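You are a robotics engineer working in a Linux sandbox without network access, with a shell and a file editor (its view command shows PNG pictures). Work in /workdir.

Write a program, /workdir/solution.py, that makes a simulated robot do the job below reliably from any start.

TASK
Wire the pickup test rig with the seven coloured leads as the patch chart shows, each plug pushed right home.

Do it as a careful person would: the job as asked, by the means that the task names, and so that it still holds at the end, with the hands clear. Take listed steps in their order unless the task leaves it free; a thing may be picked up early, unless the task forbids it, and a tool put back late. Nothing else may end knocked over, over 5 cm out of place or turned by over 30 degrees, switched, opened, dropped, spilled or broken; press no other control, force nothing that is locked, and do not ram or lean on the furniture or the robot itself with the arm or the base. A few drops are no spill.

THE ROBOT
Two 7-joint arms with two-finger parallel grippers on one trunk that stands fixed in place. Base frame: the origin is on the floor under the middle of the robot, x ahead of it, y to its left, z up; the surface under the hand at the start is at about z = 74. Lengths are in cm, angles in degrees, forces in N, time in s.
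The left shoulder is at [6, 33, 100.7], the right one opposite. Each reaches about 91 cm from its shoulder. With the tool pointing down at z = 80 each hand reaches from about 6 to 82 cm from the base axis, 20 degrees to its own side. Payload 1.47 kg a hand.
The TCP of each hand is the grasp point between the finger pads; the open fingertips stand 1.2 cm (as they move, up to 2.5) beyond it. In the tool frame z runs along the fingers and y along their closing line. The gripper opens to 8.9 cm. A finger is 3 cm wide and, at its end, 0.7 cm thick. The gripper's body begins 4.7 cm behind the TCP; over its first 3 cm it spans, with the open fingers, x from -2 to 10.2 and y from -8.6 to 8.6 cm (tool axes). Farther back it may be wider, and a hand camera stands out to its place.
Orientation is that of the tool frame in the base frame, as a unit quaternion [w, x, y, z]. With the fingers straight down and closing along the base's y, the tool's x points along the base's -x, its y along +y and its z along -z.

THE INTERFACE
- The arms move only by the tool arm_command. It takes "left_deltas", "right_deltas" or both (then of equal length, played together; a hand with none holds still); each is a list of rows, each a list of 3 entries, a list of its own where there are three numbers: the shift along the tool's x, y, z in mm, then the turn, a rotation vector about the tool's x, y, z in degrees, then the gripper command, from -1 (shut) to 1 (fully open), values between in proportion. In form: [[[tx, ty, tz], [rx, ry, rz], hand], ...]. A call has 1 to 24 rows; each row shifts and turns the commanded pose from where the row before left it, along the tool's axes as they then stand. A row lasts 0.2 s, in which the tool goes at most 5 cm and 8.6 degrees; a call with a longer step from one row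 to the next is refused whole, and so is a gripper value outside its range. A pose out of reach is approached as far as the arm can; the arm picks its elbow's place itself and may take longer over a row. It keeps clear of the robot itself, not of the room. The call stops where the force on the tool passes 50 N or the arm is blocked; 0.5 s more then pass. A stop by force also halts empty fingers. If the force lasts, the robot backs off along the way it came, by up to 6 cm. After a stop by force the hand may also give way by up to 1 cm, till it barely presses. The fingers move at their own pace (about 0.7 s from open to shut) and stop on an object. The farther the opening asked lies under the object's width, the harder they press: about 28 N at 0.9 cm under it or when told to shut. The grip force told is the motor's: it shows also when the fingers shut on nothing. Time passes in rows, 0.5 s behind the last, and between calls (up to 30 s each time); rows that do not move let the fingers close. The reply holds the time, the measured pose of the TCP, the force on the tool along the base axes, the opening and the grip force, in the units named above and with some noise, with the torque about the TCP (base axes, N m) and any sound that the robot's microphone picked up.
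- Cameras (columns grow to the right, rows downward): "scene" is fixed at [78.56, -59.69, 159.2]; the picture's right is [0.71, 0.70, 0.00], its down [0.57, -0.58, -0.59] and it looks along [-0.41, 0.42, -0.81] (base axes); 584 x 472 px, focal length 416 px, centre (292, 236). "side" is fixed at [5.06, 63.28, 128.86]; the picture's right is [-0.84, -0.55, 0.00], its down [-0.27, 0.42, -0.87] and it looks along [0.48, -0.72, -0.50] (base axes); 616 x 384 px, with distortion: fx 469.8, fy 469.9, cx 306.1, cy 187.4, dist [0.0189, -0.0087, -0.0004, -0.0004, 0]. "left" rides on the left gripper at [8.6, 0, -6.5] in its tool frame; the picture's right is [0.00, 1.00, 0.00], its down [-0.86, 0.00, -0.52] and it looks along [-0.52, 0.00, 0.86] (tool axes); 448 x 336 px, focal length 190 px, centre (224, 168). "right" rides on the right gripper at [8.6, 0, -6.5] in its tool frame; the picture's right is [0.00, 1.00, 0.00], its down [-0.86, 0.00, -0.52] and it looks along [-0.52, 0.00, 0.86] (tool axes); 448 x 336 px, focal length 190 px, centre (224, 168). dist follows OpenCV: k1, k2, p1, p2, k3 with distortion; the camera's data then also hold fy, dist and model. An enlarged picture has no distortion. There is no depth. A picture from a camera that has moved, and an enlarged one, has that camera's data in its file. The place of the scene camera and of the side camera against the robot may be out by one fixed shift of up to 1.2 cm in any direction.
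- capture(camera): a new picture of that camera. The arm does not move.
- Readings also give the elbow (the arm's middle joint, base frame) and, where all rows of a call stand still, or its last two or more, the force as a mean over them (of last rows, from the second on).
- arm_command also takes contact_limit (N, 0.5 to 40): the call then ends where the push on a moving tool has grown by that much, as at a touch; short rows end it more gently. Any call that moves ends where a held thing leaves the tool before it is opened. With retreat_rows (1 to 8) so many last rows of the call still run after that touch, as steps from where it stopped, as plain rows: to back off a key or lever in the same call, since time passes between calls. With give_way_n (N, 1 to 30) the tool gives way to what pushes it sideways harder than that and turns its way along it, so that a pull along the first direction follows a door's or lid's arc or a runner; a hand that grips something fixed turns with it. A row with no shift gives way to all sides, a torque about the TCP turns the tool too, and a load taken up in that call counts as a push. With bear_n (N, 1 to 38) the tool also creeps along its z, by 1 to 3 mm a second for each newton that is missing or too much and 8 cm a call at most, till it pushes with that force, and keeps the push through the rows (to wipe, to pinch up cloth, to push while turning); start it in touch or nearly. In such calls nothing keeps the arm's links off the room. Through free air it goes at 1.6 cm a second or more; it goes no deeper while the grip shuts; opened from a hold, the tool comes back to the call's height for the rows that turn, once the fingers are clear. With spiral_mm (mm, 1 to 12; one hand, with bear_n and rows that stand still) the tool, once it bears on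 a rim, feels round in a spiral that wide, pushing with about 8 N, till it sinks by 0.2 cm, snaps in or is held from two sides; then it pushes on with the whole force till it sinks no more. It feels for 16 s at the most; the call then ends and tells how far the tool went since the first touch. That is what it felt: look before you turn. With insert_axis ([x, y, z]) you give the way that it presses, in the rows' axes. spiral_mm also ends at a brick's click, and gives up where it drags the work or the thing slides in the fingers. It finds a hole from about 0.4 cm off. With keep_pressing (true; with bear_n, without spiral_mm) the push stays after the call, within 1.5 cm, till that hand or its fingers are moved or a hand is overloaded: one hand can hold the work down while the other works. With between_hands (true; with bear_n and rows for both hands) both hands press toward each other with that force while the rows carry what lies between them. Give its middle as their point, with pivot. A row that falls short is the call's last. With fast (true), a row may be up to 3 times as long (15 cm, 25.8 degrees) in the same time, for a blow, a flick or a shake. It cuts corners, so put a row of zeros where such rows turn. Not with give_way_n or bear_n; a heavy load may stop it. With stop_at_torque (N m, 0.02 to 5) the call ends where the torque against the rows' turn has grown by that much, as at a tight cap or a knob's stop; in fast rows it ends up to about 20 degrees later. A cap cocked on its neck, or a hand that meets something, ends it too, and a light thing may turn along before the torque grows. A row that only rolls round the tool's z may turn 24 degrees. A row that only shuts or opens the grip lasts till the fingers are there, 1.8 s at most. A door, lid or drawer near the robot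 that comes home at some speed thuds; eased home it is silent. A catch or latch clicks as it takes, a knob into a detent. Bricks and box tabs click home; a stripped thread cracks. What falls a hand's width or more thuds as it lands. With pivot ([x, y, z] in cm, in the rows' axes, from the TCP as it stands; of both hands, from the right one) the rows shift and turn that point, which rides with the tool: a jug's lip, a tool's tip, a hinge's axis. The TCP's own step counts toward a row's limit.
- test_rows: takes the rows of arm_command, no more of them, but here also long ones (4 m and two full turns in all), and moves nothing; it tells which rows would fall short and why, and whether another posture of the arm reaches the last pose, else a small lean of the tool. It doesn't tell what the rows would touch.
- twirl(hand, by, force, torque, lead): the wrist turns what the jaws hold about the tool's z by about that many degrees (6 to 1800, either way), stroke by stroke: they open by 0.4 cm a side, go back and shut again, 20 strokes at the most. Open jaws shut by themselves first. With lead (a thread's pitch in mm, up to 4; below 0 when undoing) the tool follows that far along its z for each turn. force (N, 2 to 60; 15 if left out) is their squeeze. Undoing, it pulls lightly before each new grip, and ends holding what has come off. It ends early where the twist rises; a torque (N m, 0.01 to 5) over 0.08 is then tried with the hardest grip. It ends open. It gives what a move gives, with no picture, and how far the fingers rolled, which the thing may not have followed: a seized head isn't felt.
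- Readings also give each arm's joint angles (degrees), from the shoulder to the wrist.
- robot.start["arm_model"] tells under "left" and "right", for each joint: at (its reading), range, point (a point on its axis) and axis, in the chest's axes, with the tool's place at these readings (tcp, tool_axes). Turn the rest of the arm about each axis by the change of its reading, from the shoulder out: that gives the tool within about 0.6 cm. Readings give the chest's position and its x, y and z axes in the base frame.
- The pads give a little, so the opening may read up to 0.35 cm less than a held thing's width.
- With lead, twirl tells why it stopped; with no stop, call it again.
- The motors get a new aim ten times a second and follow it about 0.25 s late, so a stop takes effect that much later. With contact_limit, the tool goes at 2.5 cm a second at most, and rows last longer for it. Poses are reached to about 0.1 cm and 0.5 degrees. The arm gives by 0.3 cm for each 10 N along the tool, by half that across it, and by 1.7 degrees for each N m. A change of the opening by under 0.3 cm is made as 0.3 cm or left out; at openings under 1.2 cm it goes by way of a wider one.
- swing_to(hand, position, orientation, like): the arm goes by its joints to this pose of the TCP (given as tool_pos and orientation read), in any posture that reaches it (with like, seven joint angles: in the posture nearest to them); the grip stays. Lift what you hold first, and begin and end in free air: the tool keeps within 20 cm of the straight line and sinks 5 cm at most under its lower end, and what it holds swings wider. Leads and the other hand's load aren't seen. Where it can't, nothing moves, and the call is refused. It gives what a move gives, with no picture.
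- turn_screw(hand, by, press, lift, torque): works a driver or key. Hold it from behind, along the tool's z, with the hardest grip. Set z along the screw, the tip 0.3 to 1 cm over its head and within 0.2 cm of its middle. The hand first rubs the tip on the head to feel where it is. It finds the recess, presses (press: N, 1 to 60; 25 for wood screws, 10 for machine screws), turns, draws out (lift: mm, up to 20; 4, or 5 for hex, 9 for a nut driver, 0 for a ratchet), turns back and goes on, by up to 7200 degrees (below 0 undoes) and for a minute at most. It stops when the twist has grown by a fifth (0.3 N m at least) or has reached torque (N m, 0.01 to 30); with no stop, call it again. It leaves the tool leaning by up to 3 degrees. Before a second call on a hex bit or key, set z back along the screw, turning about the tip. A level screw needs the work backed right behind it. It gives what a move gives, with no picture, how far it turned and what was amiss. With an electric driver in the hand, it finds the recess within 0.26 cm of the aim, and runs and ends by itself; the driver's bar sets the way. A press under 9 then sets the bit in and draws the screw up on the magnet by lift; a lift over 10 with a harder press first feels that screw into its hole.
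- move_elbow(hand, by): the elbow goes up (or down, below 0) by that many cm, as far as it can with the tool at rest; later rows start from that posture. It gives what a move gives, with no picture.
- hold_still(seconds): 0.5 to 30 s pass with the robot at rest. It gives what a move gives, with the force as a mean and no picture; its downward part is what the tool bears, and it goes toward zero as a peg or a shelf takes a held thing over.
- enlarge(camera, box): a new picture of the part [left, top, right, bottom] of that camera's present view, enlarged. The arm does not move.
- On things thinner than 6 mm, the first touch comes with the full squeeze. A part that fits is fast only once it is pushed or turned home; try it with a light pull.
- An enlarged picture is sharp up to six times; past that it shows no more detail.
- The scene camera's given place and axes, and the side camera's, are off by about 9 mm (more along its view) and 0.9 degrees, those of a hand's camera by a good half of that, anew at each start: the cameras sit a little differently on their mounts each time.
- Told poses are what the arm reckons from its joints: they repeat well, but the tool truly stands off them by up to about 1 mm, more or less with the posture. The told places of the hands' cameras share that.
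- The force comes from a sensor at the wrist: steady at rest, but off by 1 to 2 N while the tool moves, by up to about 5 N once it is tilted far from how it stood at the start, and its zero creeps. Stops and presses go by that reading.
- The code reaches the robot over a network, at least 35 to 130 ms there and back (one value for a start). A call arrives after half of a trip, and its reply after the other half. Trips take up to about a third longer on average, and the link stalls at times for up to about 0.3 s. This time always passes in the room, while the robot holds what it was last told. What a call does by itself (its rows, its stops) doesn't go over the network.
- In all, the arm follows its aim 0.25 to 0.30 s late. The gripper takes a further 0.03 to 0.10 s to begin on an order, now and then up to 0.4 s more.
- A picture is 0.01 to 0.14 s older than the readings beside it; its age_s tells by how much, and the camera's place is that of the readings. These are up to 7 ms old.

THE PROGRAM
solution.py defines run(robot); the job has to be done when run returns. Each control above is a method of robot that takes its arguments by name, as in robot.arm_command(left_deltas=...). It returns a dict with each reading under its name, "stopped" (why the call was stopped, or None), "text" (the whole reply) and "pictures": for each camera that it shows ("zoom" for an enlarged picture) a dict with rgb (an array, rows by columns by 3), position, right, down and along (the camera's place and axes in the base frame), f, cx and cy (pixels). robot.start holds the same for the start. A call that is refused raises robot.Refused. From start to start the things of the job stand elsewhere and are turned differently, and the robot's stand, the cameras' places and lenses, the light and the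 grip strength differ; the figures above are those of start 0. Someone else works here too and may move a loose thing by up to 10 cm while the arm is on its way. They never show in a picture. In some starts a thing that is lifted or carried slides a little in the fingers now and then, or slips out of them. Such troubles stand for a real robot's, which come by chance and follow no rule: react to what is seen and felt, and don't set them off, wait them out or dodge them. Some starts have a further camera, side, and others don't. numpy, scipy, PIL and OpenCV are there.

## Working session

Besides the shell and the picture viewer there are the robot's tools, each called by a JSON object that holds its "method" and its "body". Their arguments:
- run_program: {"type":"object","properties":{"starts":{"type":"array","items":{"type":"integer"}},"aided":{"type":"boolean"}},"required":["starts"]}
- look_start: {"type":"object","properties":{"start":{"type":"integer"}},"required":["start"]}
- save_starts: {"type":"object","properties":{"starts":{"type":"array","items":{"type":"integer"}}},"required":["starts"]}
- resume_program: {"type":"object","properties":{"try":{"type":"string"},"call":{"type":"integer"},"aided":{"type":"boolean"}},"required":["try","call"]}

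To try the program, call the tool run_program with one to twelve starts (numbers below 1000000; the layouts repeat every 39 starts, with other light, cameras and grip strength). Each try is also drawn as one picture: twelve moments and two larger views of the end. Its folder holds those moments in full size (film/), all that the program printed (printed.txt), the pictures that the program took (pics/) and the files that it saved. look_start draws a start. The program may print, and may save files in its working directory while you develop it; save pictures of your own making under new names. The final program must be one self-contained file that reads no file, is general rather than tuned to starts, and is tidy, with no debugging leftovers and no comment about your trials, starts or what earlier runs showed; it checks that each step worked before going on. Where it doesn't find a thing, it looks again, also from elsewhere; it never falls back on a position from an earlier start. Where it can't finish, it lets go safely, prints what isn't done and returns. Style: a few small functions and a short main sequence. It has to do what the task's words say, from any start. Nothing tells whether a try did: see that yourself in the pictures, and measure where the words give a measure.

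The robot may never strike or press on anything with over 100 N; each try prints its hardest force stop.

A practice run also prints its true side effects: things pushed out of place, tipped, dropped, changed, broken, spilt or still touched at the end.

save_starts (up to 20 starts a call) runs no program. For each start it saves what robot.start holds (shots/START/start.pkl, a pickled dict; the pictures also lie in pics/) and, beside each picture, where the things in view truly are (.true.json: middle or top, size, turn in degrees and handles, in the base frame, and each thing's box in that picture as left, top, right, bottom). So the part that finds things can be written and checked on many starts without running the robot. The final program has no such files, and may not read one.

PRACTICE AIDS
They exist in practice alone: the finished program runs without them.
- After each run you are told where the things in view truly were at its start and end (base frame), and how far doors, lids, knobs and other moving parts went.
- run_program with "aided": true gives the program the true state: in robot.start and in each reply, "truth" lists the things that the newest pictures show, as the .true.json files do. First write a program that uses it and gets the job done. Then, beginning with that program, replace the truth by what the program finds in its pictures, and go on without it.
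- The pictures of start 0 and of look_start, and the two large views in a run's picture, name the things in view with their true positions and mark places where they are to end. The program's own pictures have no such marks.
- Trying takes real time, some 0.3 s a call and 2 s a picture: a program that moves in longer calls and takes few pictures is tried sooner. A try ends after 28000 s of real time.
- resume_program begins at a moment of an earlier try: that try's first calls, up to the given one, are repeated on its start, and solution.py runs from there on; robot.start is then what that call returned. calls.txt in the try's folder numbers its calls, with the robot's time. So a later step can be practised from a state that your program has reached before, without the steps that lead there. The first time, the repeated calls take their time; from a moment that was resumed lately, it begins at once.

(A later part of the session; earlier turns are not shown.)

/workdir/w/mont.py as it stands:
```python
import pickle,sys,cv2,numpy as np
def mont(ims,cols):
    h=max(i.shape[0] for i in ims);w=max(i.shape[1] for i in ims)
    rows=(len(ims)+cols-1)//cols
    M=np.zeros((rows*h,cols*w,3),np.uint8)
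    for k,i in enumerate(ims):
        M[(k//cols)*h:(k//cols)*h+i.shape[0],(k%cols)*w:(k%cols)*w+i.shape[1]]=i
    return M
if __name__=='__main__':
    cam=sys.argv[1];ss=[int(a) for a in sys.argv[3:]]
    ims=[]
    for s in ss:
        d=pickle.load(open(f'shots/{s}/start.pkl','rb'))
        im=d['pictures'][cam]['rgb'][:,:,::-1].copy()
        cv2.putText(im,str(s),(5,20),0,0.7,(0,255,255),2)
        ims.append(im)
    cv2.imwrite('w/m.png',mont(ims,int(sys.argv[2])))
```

{"method": "run_program", "body": {"starts": [84,85,86,87,88,90,91,92,93,94,95,96]}}

```text
start 84: the program ran to its end; ended at 1792 s after 1075 calls; force stops 0; side effects: none; picture: runs/062_start84/film.png
truly, at the start (base frame, cm): green patch lead middle [30.3, 35.7, 74.3]; green plug middle [40.2, 34.7, 74.7], turned -108.0 degrees; green plug middle [38.8, 30.7, 74.7], turned -108.0 degrees; red patch lead middle [25.9, 24.7, 74.2]; red plug middle [35.8, 25.8, 74.7], turned -96.0 degrees; red plug middle [35.4, 21.7, 74.7], turned -96.0 degrees; white patch lead middle [66.8, 38.0, 74.3]; white plug middle [56.8, 38.2, 74.7], turned 101.0 degrees; white plug middle [57.6, 34.1, 74.7], turned 101.0 degrees; purple patch lead middle [63.4, 22.0, 74.3]; purple plug middle [54.4, 26.4, 74.7], turned 75.0 degrees; purple plug middle [53.5, 22.4, 74.7], turned 74.0 degrees; blue patch lead middle [22.9, -19.1, 74.0]; blue plug middle [32.8, -19.5, 74.7], turned -104.0 degrees; blue plug middle [31.8, -23.6, 74.7], turned -104.0 degrees; orange patch lead middle [27.3, -41.2, 74.3]
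truly, at the end (base frame, cm): green patch lead middle [49.3, 6.3, 84.8]; green plug middle [49.2, -1.2, 78.1], turned 168.0 degrees; green plug middle [43.0, 8.7, 78.1], turned 43.0 degrees; red patch lead middle [48.4, 6.4, 80.7]; red plug middle [43.0, 3.8, 78.1], turned 18.0 degrees; red plug middle [49.2, 13.8, 78.1], turned -167.0 degrees; white patch lead middle [48.3, -11.2, 81.2]; white plug middle [49.2, -6.2, 78.1], turned -171.0 degrees; white plug middle [43.0, -11.2, 78.1], turned 29.0 degrees; purple patch lead middle [48.8, -15.0, 84.1]; purple plug middle [43.0, -16.3, 78.1], turned 39.0 degrees; purple plug middle [49.2, -20.9, 78.1], turned 170.0 degrees; blue patch lead middle [49.5, 13.4, 85.6]; blue plug middle [49.2, 8.8, 78.1], turned 162.0 degrees; blue plug middle [43.0, 13.8, 78.1], turned 49.0 degrees; orange patch lead middle [42.8, -8.2, 83.7]
Setback: something stands in the way to the white plug.

start 85: the program ran to its end; ended at 1688 s after 1046 calls; force stops 0; side effects: none; picture: runs/062_start85/film.png
truly, at the start (base frame, cm): green patch lead middle [29.8, 27.5, 74.2]; green plug middle [37.3, 34.1, 74.7], turned -61.0 degrees; green plug middle [39.3, 30.4, 74.7], turned -61.0 degrees; red patch lead middle [38.4, 25.5, 74.3]; red plug middle [48.2, 28.1, 74.7], turned -97.0 degrees; red plug middle [47.7, 23.9, 74.7], turned -97.0 degrees; white patch lead middle [59.3, 39.3, 74.3]; white plug middle [49.3, 38.9, 74.7], turned 109.0 degrees; white plug middle [50.6, 35.0, 74.7], turned 108.0 degrees; purple patch lead middle [66.9, 22.2, 74.3]; purple plug middle [57.8, 26.2, 74.7], turned 78.0 degrees; purple plug middle [57.0, 22.1, 74.7], turned 78.0 degrees; blue patch lead middle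 [28.6, -20.2, 74.1]; blue plug middle [38.3, -22.3, 74.7], turned -114.0 degrees; blue plug middle [36.6, -26.1, 74.7], turned -114.0 degrees; orange patch lead middle [37.8, -44.0, 74.3]
truly, at the end (base frame, cm): green patch lead middle [54.4, 6.5, 84.3]; green plug middle [54.2, -1.2, 78.1], turned 166.0 degrees; green plug middle [48.0, 8.8, 78.1], turned 42.0 degrees; red patch lead middle [53.3, 6.6, 80.8]; red plug middle [48.0, 3.8, 78.1], turned 42.0 degrees; red plug middle [54.2, 13.8, 78.1], turned -154.0 degrees; white patch lead middle [53.1, -11.4, 81.0]; white plug middle [54.2, -6.2, 78.1], turned -176.0 degrees; white plug middle [48.0, -11.2, 78.1], turned 13.0 degrees; purple patch lead middle [53.8, -15.0, 84.4]; purple plug middle [48.0, -16.2, 78.1], turned 46.0 degrees; purple plug middle [54.2, -20.9, 78.1], turned 166.0 degrees; blue patch lead middle [55.0, 13.8, 84.0]; blue plug middle [54.2, 8.8, 78.1], turned 164.0 degrees; blue plug middle [48.0, 13.8, 78.1], turned 48.0 degrees; orange patch lead middle [54.2, -5.1, 86.0]

start 86: the program ran to its end; ended at 1631 s after 995 calls; force stops 0; side effects: none; picture: runs/062_start86/film.png
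truly, at the start (base frame, cm): green patch lead middle [39.4, 22.4, 74.3]; green plug middle [48.8, 25.7, 74.7], turned -83.0 degrees; green plug middle [49.3, 21.5, 74.7], turned -83.0 degrees; red patch lead middle [42.4, 7.4, 74.3]; red plug middle [49.7, 14.2, 74.7], turned -59.0 degrees; red plug middle [51.8, 10.6, 74.7], turned -59.0 degrees; white patch lead middle [67.5, 24.0, 74.3]; white plug middle [57.8, 26.0, 74.7], turned 90.0 degrees; white plug middle [57.8, 21.8, 74.7], turned 90.0 degrees; purple patch lead middle [69.8, 17.9, 74.3]; purple plug middle [59.9, 18.1, 74.7], turned 101.0 degrees; purple plug middle [60.7, 14.0, 74.7], turned 101.0 degrees; blue patch lead middle [35.0, -33.2, 74.2]; blue plug middle [44.8, -34.6, 74.7], turned -110.0 degrees; blue plug middle [43.4, -38.5, 74.7], turned -110.0 degrees; orange patch lead middle [44.0, -53.5, 74.3]
truly, at the end (base frame, cm): green patch lead middle [59.5, -3.6, 84.3]; green plug middle [59.2, -11.2, 78.1], turned 167.0 degrees; green plug middle [53.0, -1.3, 78.1], turned 40.0 degrees; red patch lead middle [58.3, -4.0, 81.0]; red plug middle [53.0, -6.2, 78.1], turned 21.0 degrees; red plug middle [59.2, 3.8, 78.1], turned -170.0 degrees; white patch lead middle [58.2, -21.4, 81.0]; white plug middle [59.2, -16.2, 78.1], turned -168.0 degrees; white plug middle [53.0, -21.2, 78.1], turned 21.0 degrees; purple patch lead middle [58.9, -25.0, 84.3]; purple plug middle [53.0, -26.2, 78.1], turned 45.0 degrees; purple plug middle [59.2, -30.9, 78.1], turned 165.0 degrees; blue patch lead middle [60.0, 3.9, 83.9]; blue plug middle [59.2, -1.2, 78.1], turned 162.0 degrees; blue plug middle [53.0, 3.8, 78.1], turned 47.0 degrees; orange patch lead middle [59.3, -15.1, 85.9]

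start 87: the program ran to its end; ended at 1679 s after 999 calls; force stops 0; side effects: none; picture: runs/062_start87/film.png
truly, at the start (base frame, cm): green patch lead middle [36.2, 31.1, 74.3]; green plug middle [45.1, 35.6, 74.7], turned -76.0 degrees; green plug middle [46.1, 31.6, 74.7], turned -76.0 degrees; red patch lead middle [36.2, 23.8, 74.3]; red plug middle [46.0, 25.6, 74.7], turned -92.0 degrees; red plug middle [45.8, 21.4, 74.7], turned -92.0 degrees; white patch lead middle [71.1, 37.7, 74.3]; white plug middle [61.1, 38.3, 74.7], turned 99.0 degrees; white plug middle [61.8, 34.1, 74.7], turned 99.0 degrees; purple patch lead middle [67.2, 20.7, 74.3]; purple plug middle [58.6, 25.8, 74.7], turned 71.0 degrees; purple plug middle [57.3, 21.8, 74.7], turned 71.0 degrees; blue patch lead middle [35.2, -26.6, 74.3]; blue plug middle [45.2, -26.7, 74.7], turned -102.0 degrees; blue plug middle [44.3, -30.8, 74.7], turned -102.0 degrees; orange patch lead middle [32.0, -45.5, 74.3]
truly, at the end (base frame, cm): green patch lead middle [54.5, 6.4, 84.2]; green plug middle [54.2, -1.2, 78.1], turned 171.0 degrees; green plug middle [48.0, 8.7, 78.1], turned 37.0 degrees; red patch lead middle [53.4, 6.2, 80.9]; red plug middle [48.0, 3.8, 78.1], turned 20.0 degrees; red plug middle [54.2, 13.8, 78.1], turned -168.0 degrees; white patch lead middle [53.3, -11.3, 81.2]; white plug middle [54.2, -6.2, 78.1], turned -168.0 degrees; white plug middle [48.0, -11.2, 78.1], turned 20.0 degrees; purple patch lead middle [53.8, -15.1, 84.4]; purple plug middle [48.0, -16.3, 78.1], turned 41.0 degrees; purple plug middle [54.2, -20.9, 78.1], turned 169.0 degrees; blue patch lead middle [54.9, 14.0, 83.6]; blue plug middle [54.2, 8.8, 78.1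], turned 167.0 degrees; blue plug middle [48.0, 13.8, 78.1], turned 43.0 degrees; orange patch lead middle [54.1, -5.2, 86.1]

start 88: the program ran to its end; ended at 1776 s after 1020 calls; force stops 0; side effects: none; picture: runs/062_start88/film.png
truly, at the start (base frame, cm): green patch lead middle [37.9, 30.7, 74.3]; green plug middle [46.0, 36.1, 74.7], turned -72.0 degrees; green plug middle [48.0, 31.9, 74.7], turned -73.0 degrees; red patch lead middle [36.8, 28.6, 74.7]; red plug middle [46.2, 25.4, 74.7], turned -117.0 degrees; red plug middle [44.7, 22.7, 74.7], turned -116.0 degrees; white patch lead middle [66.5, 31.4, 74.3]; white plug middle [57.2, 34.6, 74.7], turned 81.0 degrees; white plug middle [56.5, 30.5, 74.7], turned 81.0 degrees; purple patch lead middle [76.2, 25.6, 74.3]; purple plug middle [66.6, 28.2, 74.7], turned 87.0 degrees; purple plug middle [66.4, 24.0, 74.7], turned 87.0 degrees; blue patch lead middle [32.1, -33.0, 73.8]; blue plug middle [41.3, -29.3, 74.7], turned -80.0 degrees; blue plug middle [42.0, -33.4, 74.7], turned -81.0 degrees; orange patch lead middle [37.8, -44.2, 74.3]
truly, at the end (base frame, cm): green patch lead middle [53.7, 3.3, 81.0]; green plug middle [53.0, 8.8, 78.1], turned 141.0 degrees; green plug middle [59.2, -1.2, 78.1], turned 131.0 degrees; red patch lead middle [53.5, 12.0, 80.8]; red plug middle [59.2, 13.8, 78.1], turned 173.0 degrees; red plug middle [53.0, 3.8, 78.1], turned 34.0 degrees; white patch lead middle [58.3, -11.4, 81.0]; white plug middle [59.2, -6.2, 78.1], turned -158.0 degrees; white plug middle [53.0, -11.2, 78.1], turned 21.0 degrees; purple patch lead middle [58.9, -15.1, 84.3]; purple plug middle [53.0, -16.2, 78.1], turned 45.0 degrees; purple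 plug middle [59.2, -20.9, 78.1], turned 165.0 degrees; blue patch lead middle [59.2, 13.5, 85.6]; blue plug middle [59.2, 8.8, 78.1], turned -179.0 degrees; blue plug middle [53.0, 13.8, 78.1], turned 34.0 degrees; orange patch lead middle [59.1, -5.1, 86.0]

start 90: the program ran to its end; ended at 1683 s after 1051 calls; force stops 0; side effects: none; picture: runs/062_start90/film.png
truly, at the start (base frame, cm): green patch lead middle [38.4, 31.5, 74.3]; green plug middle [48.4, 30.7, 74.7], turned -106.0 degrees; green plug middle [47.2, 26.7, 74.7], turned -106.0 degrees; red patch lead middle [38.8, 17.0, 74.3]; red plug middle [48.0, 20.9, 74.7], turned -79.0 degrees; red plug middle [48.8, 16.8, 74.7], turned -79.0 degrees; white patch lead middle [69.3, 25.7, 74.3]; white plug middle [62.4, 32.8, 74.7], turned 56.0 degrees; white plug middle [60.1, 29.3, 74.7], turned 56.0 degrees; purple patch lead middle [81.2, 12.3, 74.3]; purple plug middle [72.7, 17.4, 74.7], turned 71.0 degrees; purple plug middle [71.3, 13.4, 74.7], turned 71.0 degrees; blue patch lead middle [41.5, -32.4, 74.3]; blue plug middle [51.4, -32.8, 74.7], turned -105.0 degrees; blue plug middle [50.3, -36.9, 74.7], turned -105.0 degrees; orange patch lead middle [49.3, -49.2, 74.3]
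truly, at the end (base frame, cm): green patch lead middle [52.6, -2.2, 84.0]; green plug middle [53.0, 3.8, 78.1], turned 20.0 degrees; green plug middle [59.2, -6.2, 78.1], turned -165.0 degrees; red patch lead middle [53.5, 7.5, 80.8]; red plug middle [59.2, 8.8, 78.1], turned 163.0 degrees; red plug middle [53.0, -1.2, 78.1], turned 42.0 degrees; white patch lead middle [58.1, -16.5, 80.9]; white plug middle [59.2, -11.2, 78.1], turned -157.0 degrees; white plug middle [53.0, -16.2, 78.1], turned 10.0 degrees; purple patch lead middle [58.9, -20.1, 84.5]; purple plug middle [53.0, -21.2, 78.1], turned 42.0 degrees; purple plug middle [59.2, -25.9, 78.1], turned 165.0 degrees; blue patch lead middle [59.1, 8.3, 85.8]; blue plug middle [59.2, 3.8, 78.1], turned 170.0 degrees; blue plug middle [53.0, 8.8, 78.1], turned 42.0 degrees; orange patch lead middle [59.0, -10.4, 86.4]

start 91: the program ran to its end; ended at 1720 s after 1052 calls; force stops 0; side effects: none; picture: runs/062_start91/film.png
truly, at the start (base frame, cm): green patch lead middle [33.3, 30.6, 74.3]; green plug middle [41.9, 35.6, 74.7], turned -72.0 degrees; green plug middle [43.2, 31.6, 74.7], turned -72.0 degrees; red patch lead middle [38.6, 24.4, 74.3]; red plug middle [48.3, 26.6, 74.7], turned -90.0 degrees; red plug middle [48.3, 22.4, 74.7], turned -90.0 degrees; white patch lead middle [68.3, 39.4, 74.3]; white plug middle [58.7, 37.0, 74.7], turned 116.0 degrees; white plug middle [60.6, 33.2, 74.7], turned 116.0 degrees; purple patch lead middle [67.6, 22.6, 74.3]; purple plug middle [58.4, 26.4, 74.7], turned 79.0 degrees; purple plug middle [57.7, 22.3, 74.7], turned 79.0 degrees; blue patch lead middle [29.0, -35.8, 74.2]; blue plug middle [35.0, -27.3, 74.7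], turned -45.0 degrees; blue plug middle [38.8, -33.0, 74.7], turned -63.0 degrees; orange patch lead middle [33.2, -37.1, 74.3]
truly, at the end (base frame, cm): green patch lead middle [54.7, 6.3, 83.8]; green plug middle [54.2, -1.2, 78.1], turned 166.0 degrees; green plug middle [48.0, 8.8, 78.1], turned 41.0 degrees; red patch lead middle [48.6, 12.5, 80.8]; red plug middle [54.2, 13.8, 78.1], turned 167.0 degrees; red plug middle [48.0, 3.8, 78.1], turned 40.0 degrees; white patch lead middle [53.2, -11.4, 81.0]; white plug middle [54.2, -6.2, 78.1], turned -164.0 degrees; white plug middle [48.0, -11.2, 78.1], turned 17.0 degrees; purple patch lead middle [53.9, -15.0, 84.2]; purple plug middle [48.0, -16.2, 78.1], turned 41.0 degrees; purple plug middle [54.2, -20.9, 78.1], turned 170.0 degrees; blue patch lead middle [48.5, 7.5, 81.4]; blue plug middle [48.0, 13.8, 78.1], turned 6.0 degrees; blue plug middle [54.2, 8.8, 78.1], turned -158.0 degrees; orange patch lead middle [54.4, -4.8, 85.6]

start 92: the program ran to its end; ended at 1781 s after 1079 calls; force stops 0; side effects: none; picture: runs/062_start92/film.png
truly, at the start (base frame, cm): green patch lead middle [38.8, 26.5, 74.1]; green plug middle [48.7, 25.0, 74.7], turned -110.0 degrees; green plug middle [47.2, 21.0, 74.7], turned -111.0 degrees; red patch lead middle [50.0, 15.0, 74.3]; red plug middle [59.9, 15.6, 74.7], turned -98.0 degrees; red plug middle [59.3, 11.5, 74.7], turned -98.0 degrees; white patch lead middle [78.6, 30.0, 74.3]; white plug middle [69.1, 27.2, 74.7], turned 118.0 degrees; white plug middle [71.0, 23.5, 74.7], turned 118.0 degrees; purple patch lead middle [83.4, 14.5, 74.3]; purple plug middle [75.4, 17.6, 74.7], turned 79.0 degrees; purple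 plug middle [74.6, 13.5, 74.7], turned 79.0 degrees; blue patch lead middle [49.1, -31.4, 74.3]; blue plug middle [58.2, -35.3, 74.7], turned -125.0 degrees; blue plug middle [55.8, -38.8, 74.7], turned -125.0 degrees; orange patch lead middle [44.2, -52.9, 74.3]
truly, at the end (base frame, cm): green patch lead middle [62.3, -5.3, 87.1]; green plug middle [58.0, -1.2, 78.1], turned 11.0 degrees; green plug middle [64.2, -11.2, 78.1], turned -157.0 degrees; red patch lead middle [63.2, -4.0, 81.0]; red plug middle [58.0, -6.2, 78.1], turned 20.0 degrees; red plug middle [64.2, 3.8, 78.1], turned -170.0 degrees; white patch lead middle [63.5, -21.1, 80.9]; white plug middle [64.2, -16.2, 78.1], turned -167.0 degrees; white plug middle [58.0, -21.2, 78.1], turned 20.0 degrees; purple patch lead middle [64.3, -25.7, 83.7]; purple plug middle [58.0, -26.2, 78.1], turned 6.0 degrees; purple plug middle [64.2, -30.9, 78.1], turned -175.0 degrees; blue patch lead middle [57.8, -1.9, 81.9]; blue plug middle [58.0, 3.8, 78.1], turned 17.0 degrees; blue plug middle [64.2, -1.2, 78.1], turned -170.0 degrees; orange patch lead middle [63.9, -15.4, 86.3]

start 93: the program ran to its end; ended at 1744 s after 1046 calls; force stops 0; side effects: none; picture: runs/062_start93/film.png
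truly, at the start (base frame, cm): green patch lead middle [33.4, 41.1, 74.3]; green plug middle [42.5, 45.1, 74.7], turned -78.0 degrees; green plug middle [43.3, 41.0, 74.7], turned -78.0 degrees; red patch lead middle [26.0, 29.4, 74.2]; red plug middle [34.0, 35.4, 74.7], turned -66.0 degrees; red plug middle [35.7, 31.5, 74.7], turned -66.0 degrees; white patch lead middle [67.1, 45.1, 74.3]; white plug middle [57.7, 48.3, 74.7], turned 83.0 degrees; white plug middle [57.2, 44.1, 74.7], turned 83.0 degrees; purple patch lead middle [62.2, 32.5, 74.3]; purple plug middle [53.3, 36.7, 74.7], turned 77.0 degrees; purple plug middle [52.3, 32.7, 74.7], turned 76.0 degrees; blue patch lead middle [23.9, -3.2, 74.1]; blue plug middle [33.6, -5.7, 74.7], turned -116.0 degrees; blue plug middle [31.7, -9.4, 74.7], turned -116.0 degrees; orange patch lead middle [29.0, -33.7, 74.3]
truly, at the end (base frame, cm): green patch lead middle [49.3, 16.3, 84.8]; green plug middle [49.2, 8.8, 78.1], turned 172.0 degrees; green plug middle [43.0, 18.7, 78.1], turned 37.0 degrees; red patch lead middle [43.5, 22.4, 80.7]; red plug middle [49.2, 23.8, 78.1], turned 168.0 degrees; red plug middle [43.0, 13.8, 78.1], turned 41.0 degrees; white patch lead middle [48.2, -1.3, 80.8]; white plug middle [49.2, 3.8, 78.1], turned -165.0 degrees; white plug middle [43.0, -1.2, 78.1], turned 17.0 degrees; purple patch lead middle [48.7, -5.0, 84.4]; purple plug middle [43.0, -6.2, 78.1], turned 44.0 degrees; purple plug middle [49.2, -10.9, 78.1], turned 168.0 degrees; blue patch lead middle [49.5, 23.3, 85.7]; blue plug middle [49.2, 18.8, 78.1], turned 161.0 degrees; blue plug middle [43.0, 23.8, 78.1], turned 56.0 degrees; orange patch lead middle [49.2, 4.8, 86.1]

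start 94: the program ran to its end; ended at 1746 s after 1013 calls; force stops 0; side effects: none; picture: runs/062_start94/film.png
truly, at the start (base frame, cm): green patch lead middle [45.3, 33.2, 74.3]; green plug middle [55.3, 33.8, 74.7], turned -99.0 degrees; green plug middle [54.6, 29.6, 74.7], turned -99.0 degrees; red patch lead middle [39.7, 16.1, 74.3]; red plug middle [48.7, 20.4, 74.7], turned -76.0 degrees; red plug middle [49.7, 16.3, 74.7], turned -76.0 degrees; white patch lead middle [75.3, 29.2, 74.3]; white plug middle [65.9, 32.4, 74.7], turned 83.0 degrees; white plug middle [65.5, 28.2, 74.7], turned 83.0 degrees; purple patch lead middle [73.5, 19.4, 74.3]; purple plug middle [63.8, 21.3, 74.7], turned 91.0 degrees; purple plug middle [63.8, 17.1, 74.7], turned 91.0 degrees; blue patch lead middle [39.9, -38.7, 74.3]; blue plug middle [48.1, -33.0, 74.7], turned -67.0 degrees; blue plug middle [49.7, -36.8, 74.7], turned -67.0 degrees; orange patch lead middle [49.8, -47.8, 74.3]
truly, at the end (base frame, cm): green patch lead middle [59.7, 1.3, 83.9]; green plug middle [59.2, -6.2, 78.1], turned 171.0 degrees; green plug middle [53.0, 3.8, 78.1], turned 39.0 degrees; red patch lead middle [53.6, 7.5, 80.8]; red plug middle [59.2, 8.8, 78.1], turned 169.0 degrees; red plug middle [53.0, -1.2, 78.1], turned 38.0 degrees; white patch lead middle [58.2, -16.4, 81.0]; white plug middle [59.2, -11.2, 78.1], turned -171.0 degrees; white plug middle [53.0, -16.2, 78.1], turned 23.0 degrees; purple patch lead middle [58.8, -20.1, 84.4]; purple plug middle [53.0, -21.2, 78.1], turned 39.0 degrees; purple plug middle [59.2, -25.9, 78.1], turned 171.0 degrees; blue patch lead middle [53.6, 2.6, 81.5]; blue plug middle [53.0, 8.8, 78.1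], turned 14.0 degrees; blue plug middle [59.2, 3.8, 78.1], turned -168.0 degrees; orange patch lead middle [59.2, -10.2, 86.0]

start 95: the program ran to its end; ended at 1727 s after 1041 calls; force stops 0; side effects: none; picture: runs/062_start95/film.png
truly, at the start (base frame, cm): green patch lead middle [35.6, 33.4, 74.2]; green plug middle [45.0, 36.6, 74.7], turned -83.0 degrees; green plug middle [45.5, 32.5, 74.7], turned -83.0 degrees; red patch lead middle [43.5, 21.8, 74.3]; red plug middle [53.0, 24.6, 74.7], turned -85.0 degrees; red plug middle [53.4, 20.4, 74.7], turned -85.0 degrees; white patch lead middle [74.5, 38.4, 74.3]; white plug middle [64.8, 36.3, 74.7], turned 114.0 degrees; white plug middle [66.5, 32.5, 74.7], turned 114.0 degrees; purple patch lead middle [78.7, 27.4, 74.3]; purple plug middle [68.9, 25.5, 74.7], turned 113.0 degrees; purple plug middle [70.6, 21.7, 74.7], turned 113.0 degrees; blue patch lead middle [36.1, -22.7, 74.2]; blue plug middle [45.8, -25.0, 74.7], turned -115.0 degrees; blue plug middle [44.0, -28.8, 74.7], turned -115.0 degrees; orange patch lead middle [32.9, -43.8, 74.0]
truly, at the end (base frame, cm): green patch lead middle [59.4, 6.4, 84.4]; green plug middle [59.2, -1.2, 78.1], turned 170.0 degrees; green plug middle [53.0, 8.7, 78.1], turned 38.0 degrees; red patch lead middle [58.2, 5.8, 81.0]; red plug middle [53.0, 3.8, 78.1], turned 17.0 degrees; red plug middle [59.2, 13.8, 78.1], turned -168.0 degrees; white patch lead middle [58.4, -11.3, 80.8]; white plug middle [59.2, -6.2, 78.1], turned -165.0 degrees; white plug middle [53.0, -11.2, 78.1], turned 18.0 degrees; purple patch lead middle [58.9, -15.1, 84.1]; purple plug middle [53.0, -16.3, 78.1], turned 37.0 degrees; purple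 plug middle [59.2, -20.9, 78.1], turned 171.0 degrees; blue patch lead middle [59.9, 13.7, 84.5]; blue plug middle [59.2, 8.8, 78.1], turned 169.0 degrees; blue plug middle [53.0, 13.8, 78.1], turned 45.0 degrees; orange patch lead middle [52.9, -8.6, 84.0]

start 96: the program ran to its end; ended at 1689 s after 998 calls; force stops 0; side effects: none; picture: runs/062_start96/film.png
truly, at the start (base frame, cm): green patch lead middle [34.5, 24.2, 74.3]; green plug middle [44.5, 24.9, 74.7], turned -98.0 degrees; green plug middle [43.9, 20.7, 74.7], turned -98.0 degrees; red patch lead middle [38.3, 11.7, 74.3]; red plug middle [47.7, 14.9, 74.7], turned -83.0 degrees; red plug middle [48.2, 10.7, 74.7], turned -83.0 degrees; white patch lead middle [73.7, 21.4, 74.3]; white plug middle [64.2, 24.4, 74.7], turned 84.0 degrees; white plug middle [63.8, 20.3, 74.7], turned 84.0 degrees; purple patch lead middle [68.5, 13.8, 74.3]; purple plug middle [58.6, 14.8, 74.7], turned 96.0 degrees; purple plug middle [59.1, 10.7, 74.7], turned 96.0 degrees; blue patch lead middle [29.2, -37.7, 74.2]; blue plug middle [39.2, -36.9, 74.7], turned -97.0 degrees; blue plug middle [38.6, -41.1, 74.7], turned -97.0 degrees; orange patch lead middle [30.6, -56.9, 74.2]
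truly, at the end (base frame, cm): green patch lead middle [54.4, -3.7, 84.8]; green plug middle [54.2, -11.2, 78.1], turned 168.0 degrees; green plug middle [48.0, -1.3, 78.1], turned 42.0 degrees; red patch lead middle [53.3, -3.8, 80.9]; red plug middle [48.0, -6.2, 78.1], turned 20.0 degrees; red plug middle [54.2, 3.7, 78.1], turned -169.0 degrees; white patch lead middle [53.2, -21.4, 81.0]; white plug middle [54.2, -16.3, 78.1], turned -166.0 degrees; white plug middle [48.0, -21.2, 78.1], turned 19.0 degrees; purple patch lead middle [53.8, -25.0, 84.4]; purple plug middle [48.0, -26.3, 78.1], turned 47.0 degrees; purple plug middle [54.2, -30.9, 78.1], turned 162.0 degrees; blue patch lead middle [54.5, 3.5, 85.5]; blue plug middle [54.2, -1.2, 78.1], turned 167.0 degrees; blue plug middle [48.0, 3.8, 78.1], turned 42.0 degrees; orange patch lead middle [54.1, -15.1, 86.1]
```

```bash
cd /workdir && cmp solution.py w/final_a.py && echo same; ls runs | grep '^062' ; ls runs/062_start84; ls runs/062_start84/pics | tail -12; cat w/ms.py; cat w/mf.py
```

```text
same
062_start84
062_start85
062_start86
062_start87
062_start88
062_start90
062_start91
062_start92
062_start93
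062_start94
062_start95
062_start96
calls.txt
film
film.png
pics
printed.txt
solution.py
974_zoom.json
974_zoom.png
976_zoom.json
976_zoom.png
978_zoom.json
978_zoom.png
980_zoom.json
980_zoom.png
996_zoom.json
996_zoom.png
999_zoom.json
999_zoom.png
# montage of scene-camera snaps (and optionally others) of a run: ms.py RUN cols width slice [all]
import sys,glob,os,json
sys.path.insert(0,'/workdir/w')
from mont import *
d=sorted(glob.glob('/workdir/runs/*'))[-1] if sys.argv[1]=='-' else sorted(glob.glob(f'/workdir/runs/{sys.argv[1]}*'))[0]
cols=int(sys.argv[2]);W=int(sys.argv[3])
fs=sorted([f for f in glob.glob(d+'/pics/*.png') if '/000_' not in f],key=lambda f:int(os.path.basename(f).split('_')[0]))
if len(sys.argv)<6:fs=[f for f in fs if json.load(open(f[:-3]+'json')).get('position',[0,0,999])[2]>140] 
n=len(fs);fs=eval('fs['+sys.argv[4]+']');ims=[]
for f in fs:
    im=cv2.imread(f);im=cv2.resize(im,(W,int(im.shape[0]*W/im.shape[1])),interpolation=cv2.INTER_AREA)
    cv2.putText(im,os.path.basename(f)[:-4],(3,14),0,0.5,(0,255,255),1);ims.append(im)
cv2.imwrite('/workdir/w/m.png',mont(ims,cols));print(d,n)
# montage of the pictures with a given zoom: mf.py RUN zoom cols width
import sys,glob,os,json
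sys.path.insert(0,'/workdir/w')
from mont import *
ims=[];W=int(sys.argv[4])
for d in sorted(glob.glob(f'/workdir/runs/{sys.argv[1]}*')):
    for f in sorted([f for f in glob.glob(d+'/pics/*.png') if '/000_' not in f],key=lambda f:int(os.path.basename(f).split('_')[0])):
        if abs(json.load(open(f[:-3]+'json')).get('f',0)/190-float(sys.argv[2]))<0.004:
            im=cv2.imread(f);im=cv2.resize(im,(W,int(im.shape[0]*W/im.shape[1])),interpolation=cv2.INTER_AREA)
            cv2.putText(im,d.split('start')[1]+':'+os.path.basename(f).split('_')[0],(3,14),0,0.5,(0,255,255),1);ims.append(im)
cv2.imwrite('/workdir/w/m.png',mont(ims,int(sys.argv[3])));print(len(ims))
```

```bash
cd /workdir && python3 w/ms.py 062_start84 3 600 "-6:" all; cat runs/062_start84/printed.txt | tail -20; cat w/t_red.py; cat w/off.py
```

```text
/workdir/runs/062_start84 200
Setback: something stands in the way to the white plug.
exec(open('/workdir/w/off.py').read())
sys.path.insert(0,'/workdir/w')
from mont import *
R=Run(sys.argv[1]);s=sys.argv[2];ims=[]
p=R.rig.socket(s)
for i in R.ids:
    if i<int(sys.argv[3]): continue
    j=json.load(open(R.files[i][:-3]+'json'))
    if 'position' not in j or j['position'][2]>140: continue
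    h='right' if j['along'][1]>0 else 'left'
    v=R.view(i,h);ray=p+UP-v.position;d=np.linalg.norm(ray);u=v.project(p+UP)
    if ray@v.axes[:,2]<0 or not(30<u[0]<418 and 30<u[1]<306) or ray[2]/d<-0.8: continue
    side=unit(np.cross(ray,UP));Z,X=np.mgrid[5:-1.5:-0.03,-1.8:1.8:0.03]
    im=v.sample(v.rgb,p+Z[...,None]*UP+X[...,None]*side)[...,::-1].copy()
    for z in (0,2.6): im[int((5-z)/0.03),:15]=(0,255,0)
    cv2.putText(im,'%d %d'%(i,np.degrees(np.arcsin(-ray[2]/d))),(2,12),0,0.45,(0,255,255),1);ims.append(im)
cv2.imwrite('/workdir/w/m.png',mont(ims,13));print(len(ims))
# offline access to a run's pictures
import sys,glob,json,os
import numpy as np
for f in 'a_core b_rig c_plugs c_chart d_hold d_look e_work e_take f_plug'.split(): exec(open(f'/workdir/src/{f}.py').read())
np.set_printoptions(precision=2,suppress=True,linewidth=200)
LOG=print
class Run:
    def __init__(s,name):
        s.d=sorted(glob.glob('/workdir/runs/*'))[-1] if name=='-' else sorted(glob.glob(f'/workdir/runs/{name}*'))[0]
        s.files={int(os.path.basename(f).split('_')[0]):f for f in glob.glob(s.d+'/pics/*.png') if '/000_' not in f}
        s.ids=sorted(s.files)
        import pickle
        d=pickle.load(open(sorted(glob.glob(s.d+'/state_*.pkl'))[0],'rb'))
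        s.mount={h:v['mount'] for h,v in d['hands'].items()};s.tint={h:v['tint'] for h,v in d['hands'].items()}
        s.rig=Rig(*d['rig']['origin'],d['rig']['yaw'])
    def pic(s,i):
        j=json.load(open(s.files[i][:-3]+'json'));j={k:np.array(v) if isinstance(v,list) else v for k,v in j.items()}
        j['rgb']=cv2.imread(s.files[i])[...,::-1].copy();return j
    def view(s,i,h='right'): return View(s.pic(i),s.mount[h],s.tint[h])
```

View /workdir/w/m.png

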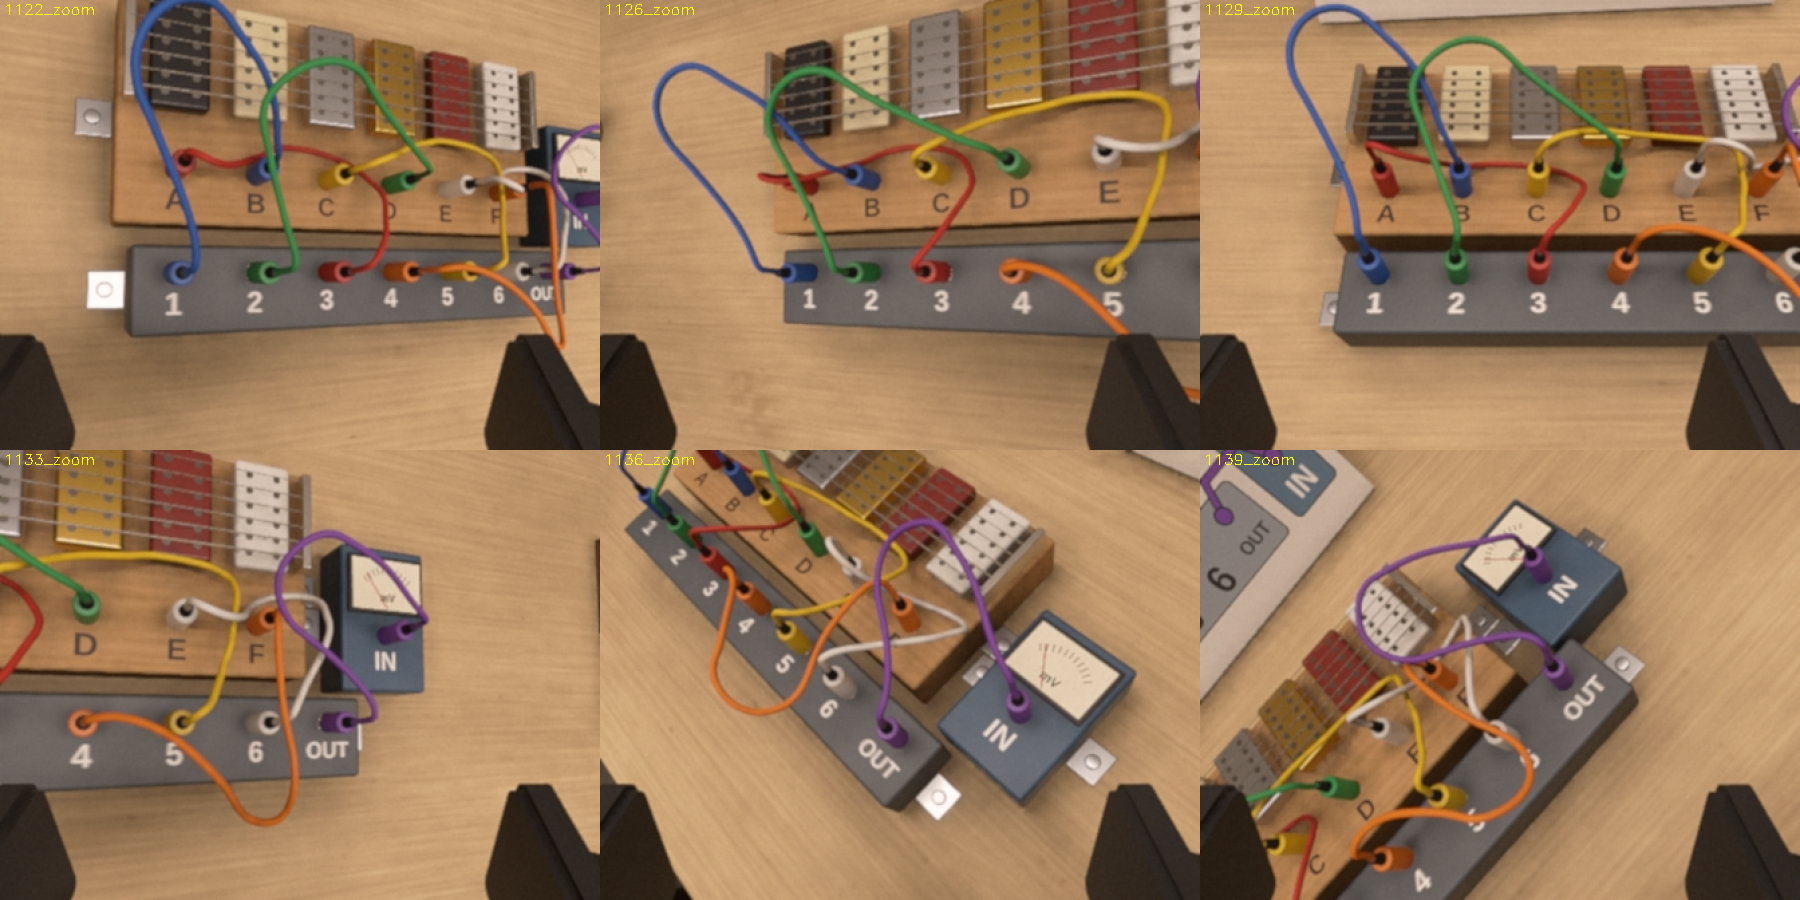

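View /workdir/runs/062_start84/film.png

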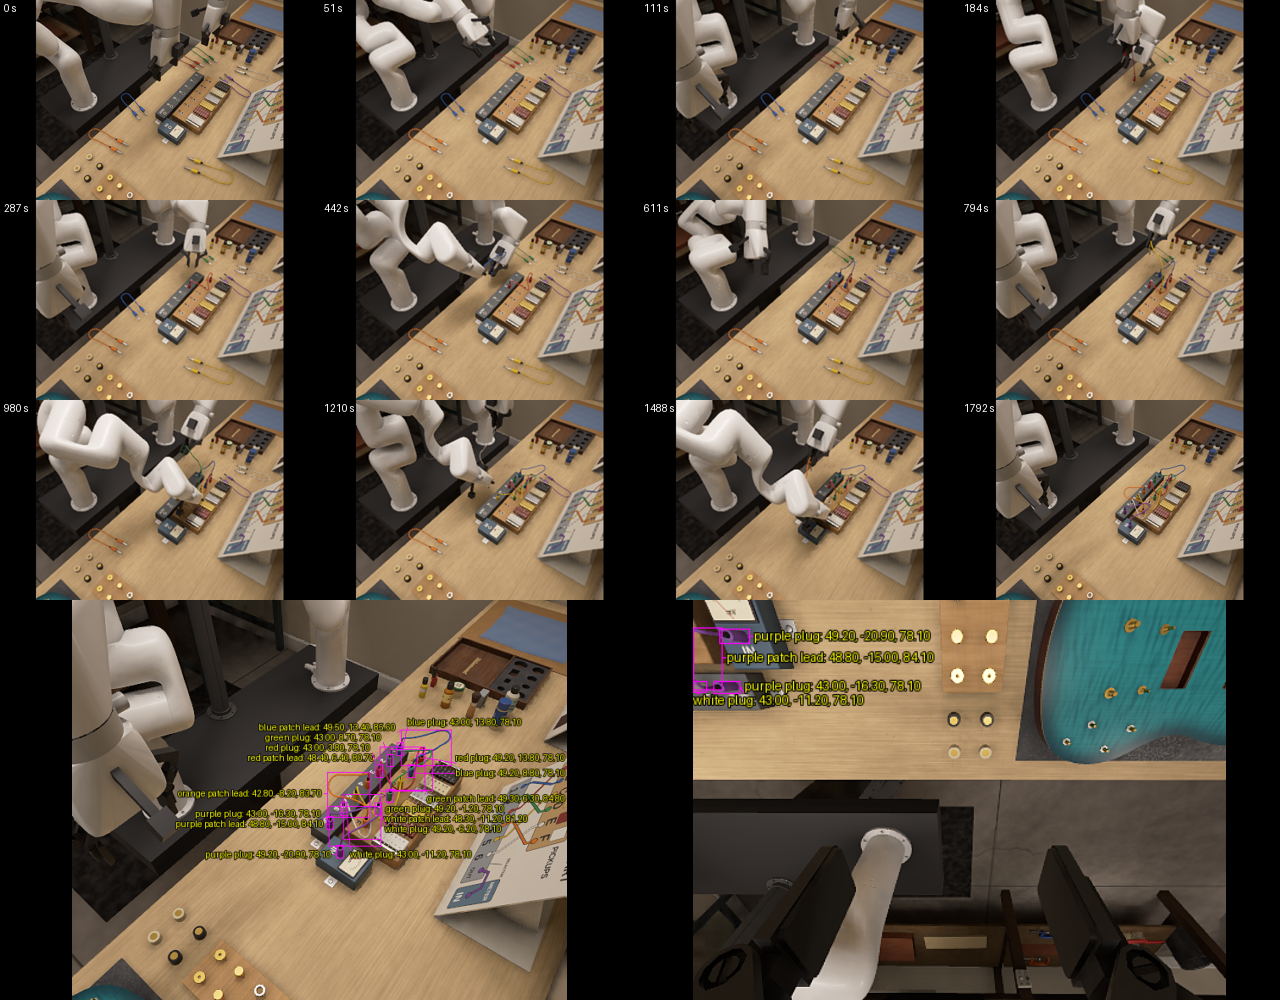

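```bash
cd /workdir && cat > w/m62.py <<'E'
import sys,glob,os,json
sys.path.insert(0,'/workdir/w')
from mont import *
k=int(sys.argv[1]);ims=[]
for d in sorted(glob.glob('/workdir/runs/062_*')):
    fs=sorted([f for f in glob.glob(d+'/pics/*.png') if '/000_' not in f],key=lambda f:int(os.path.basename(f).split('_')[0]))
    f=fs[k];im=cv2.imread(f)
    im=cv2.resize(im,(500,375),interpolation=cv2.INTER_CUBIC)
    cv2.putText(im,d.split('start')[1]+':'+os.path.basename(f).split('_')[0],(3,14),0,0.5,(0,255,255),1);ims.append(im)
cv2.imwrite(sys.argv[2],mont(ims,4))
E
python3 w/m62.py -2 w/m1.png; python3 w/m62.py -4 w/m2.png; grep -n "def inspect" -A40 solution.py | head -80
```

```text
1304:def inspect(bench):
1305-    """Look at the plugged sockets again, and strike off those whose plug has come out."""
1306-    rig = bench.rig
1307-    for middle in (-7.5, -27.5):
1308-        views = views_of(bench, rig.at([3, middle, 1]), 33, 2.0)
1309-        for socket in [socket for socket in rig.seated if abs(SOCKETS[socket][1] - middle) < 10]:
1310-            if views and is_empty(rig, views, socket):
1311-                bench.places[rig.seated.pop(socket)] = rig.socket(socket)
1312-
1313-
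1314-def run(robot):
1315-    bench = Bench(robot)
1316-    wiring = survey(bench)
1317-    if not wiring:
1318-        print("Not done: no lead is plugged in, as the rig or its chart could not be made out.")
1319-    else:
1320-        for _ in range(2):
1321-            if unwired(bench.rig, wiring):
1322-                for lead in unwired(bench.rig, wiring):
1323-                    wire(bench, lead)
1324-                inspect(bench)
1325-        for colour, near, far in unwired(bench.rig, wiring):
1326-            print(f"Not done: the {colour} lead does not join {near} and {far}.")
1327-    bench.use(None)
```

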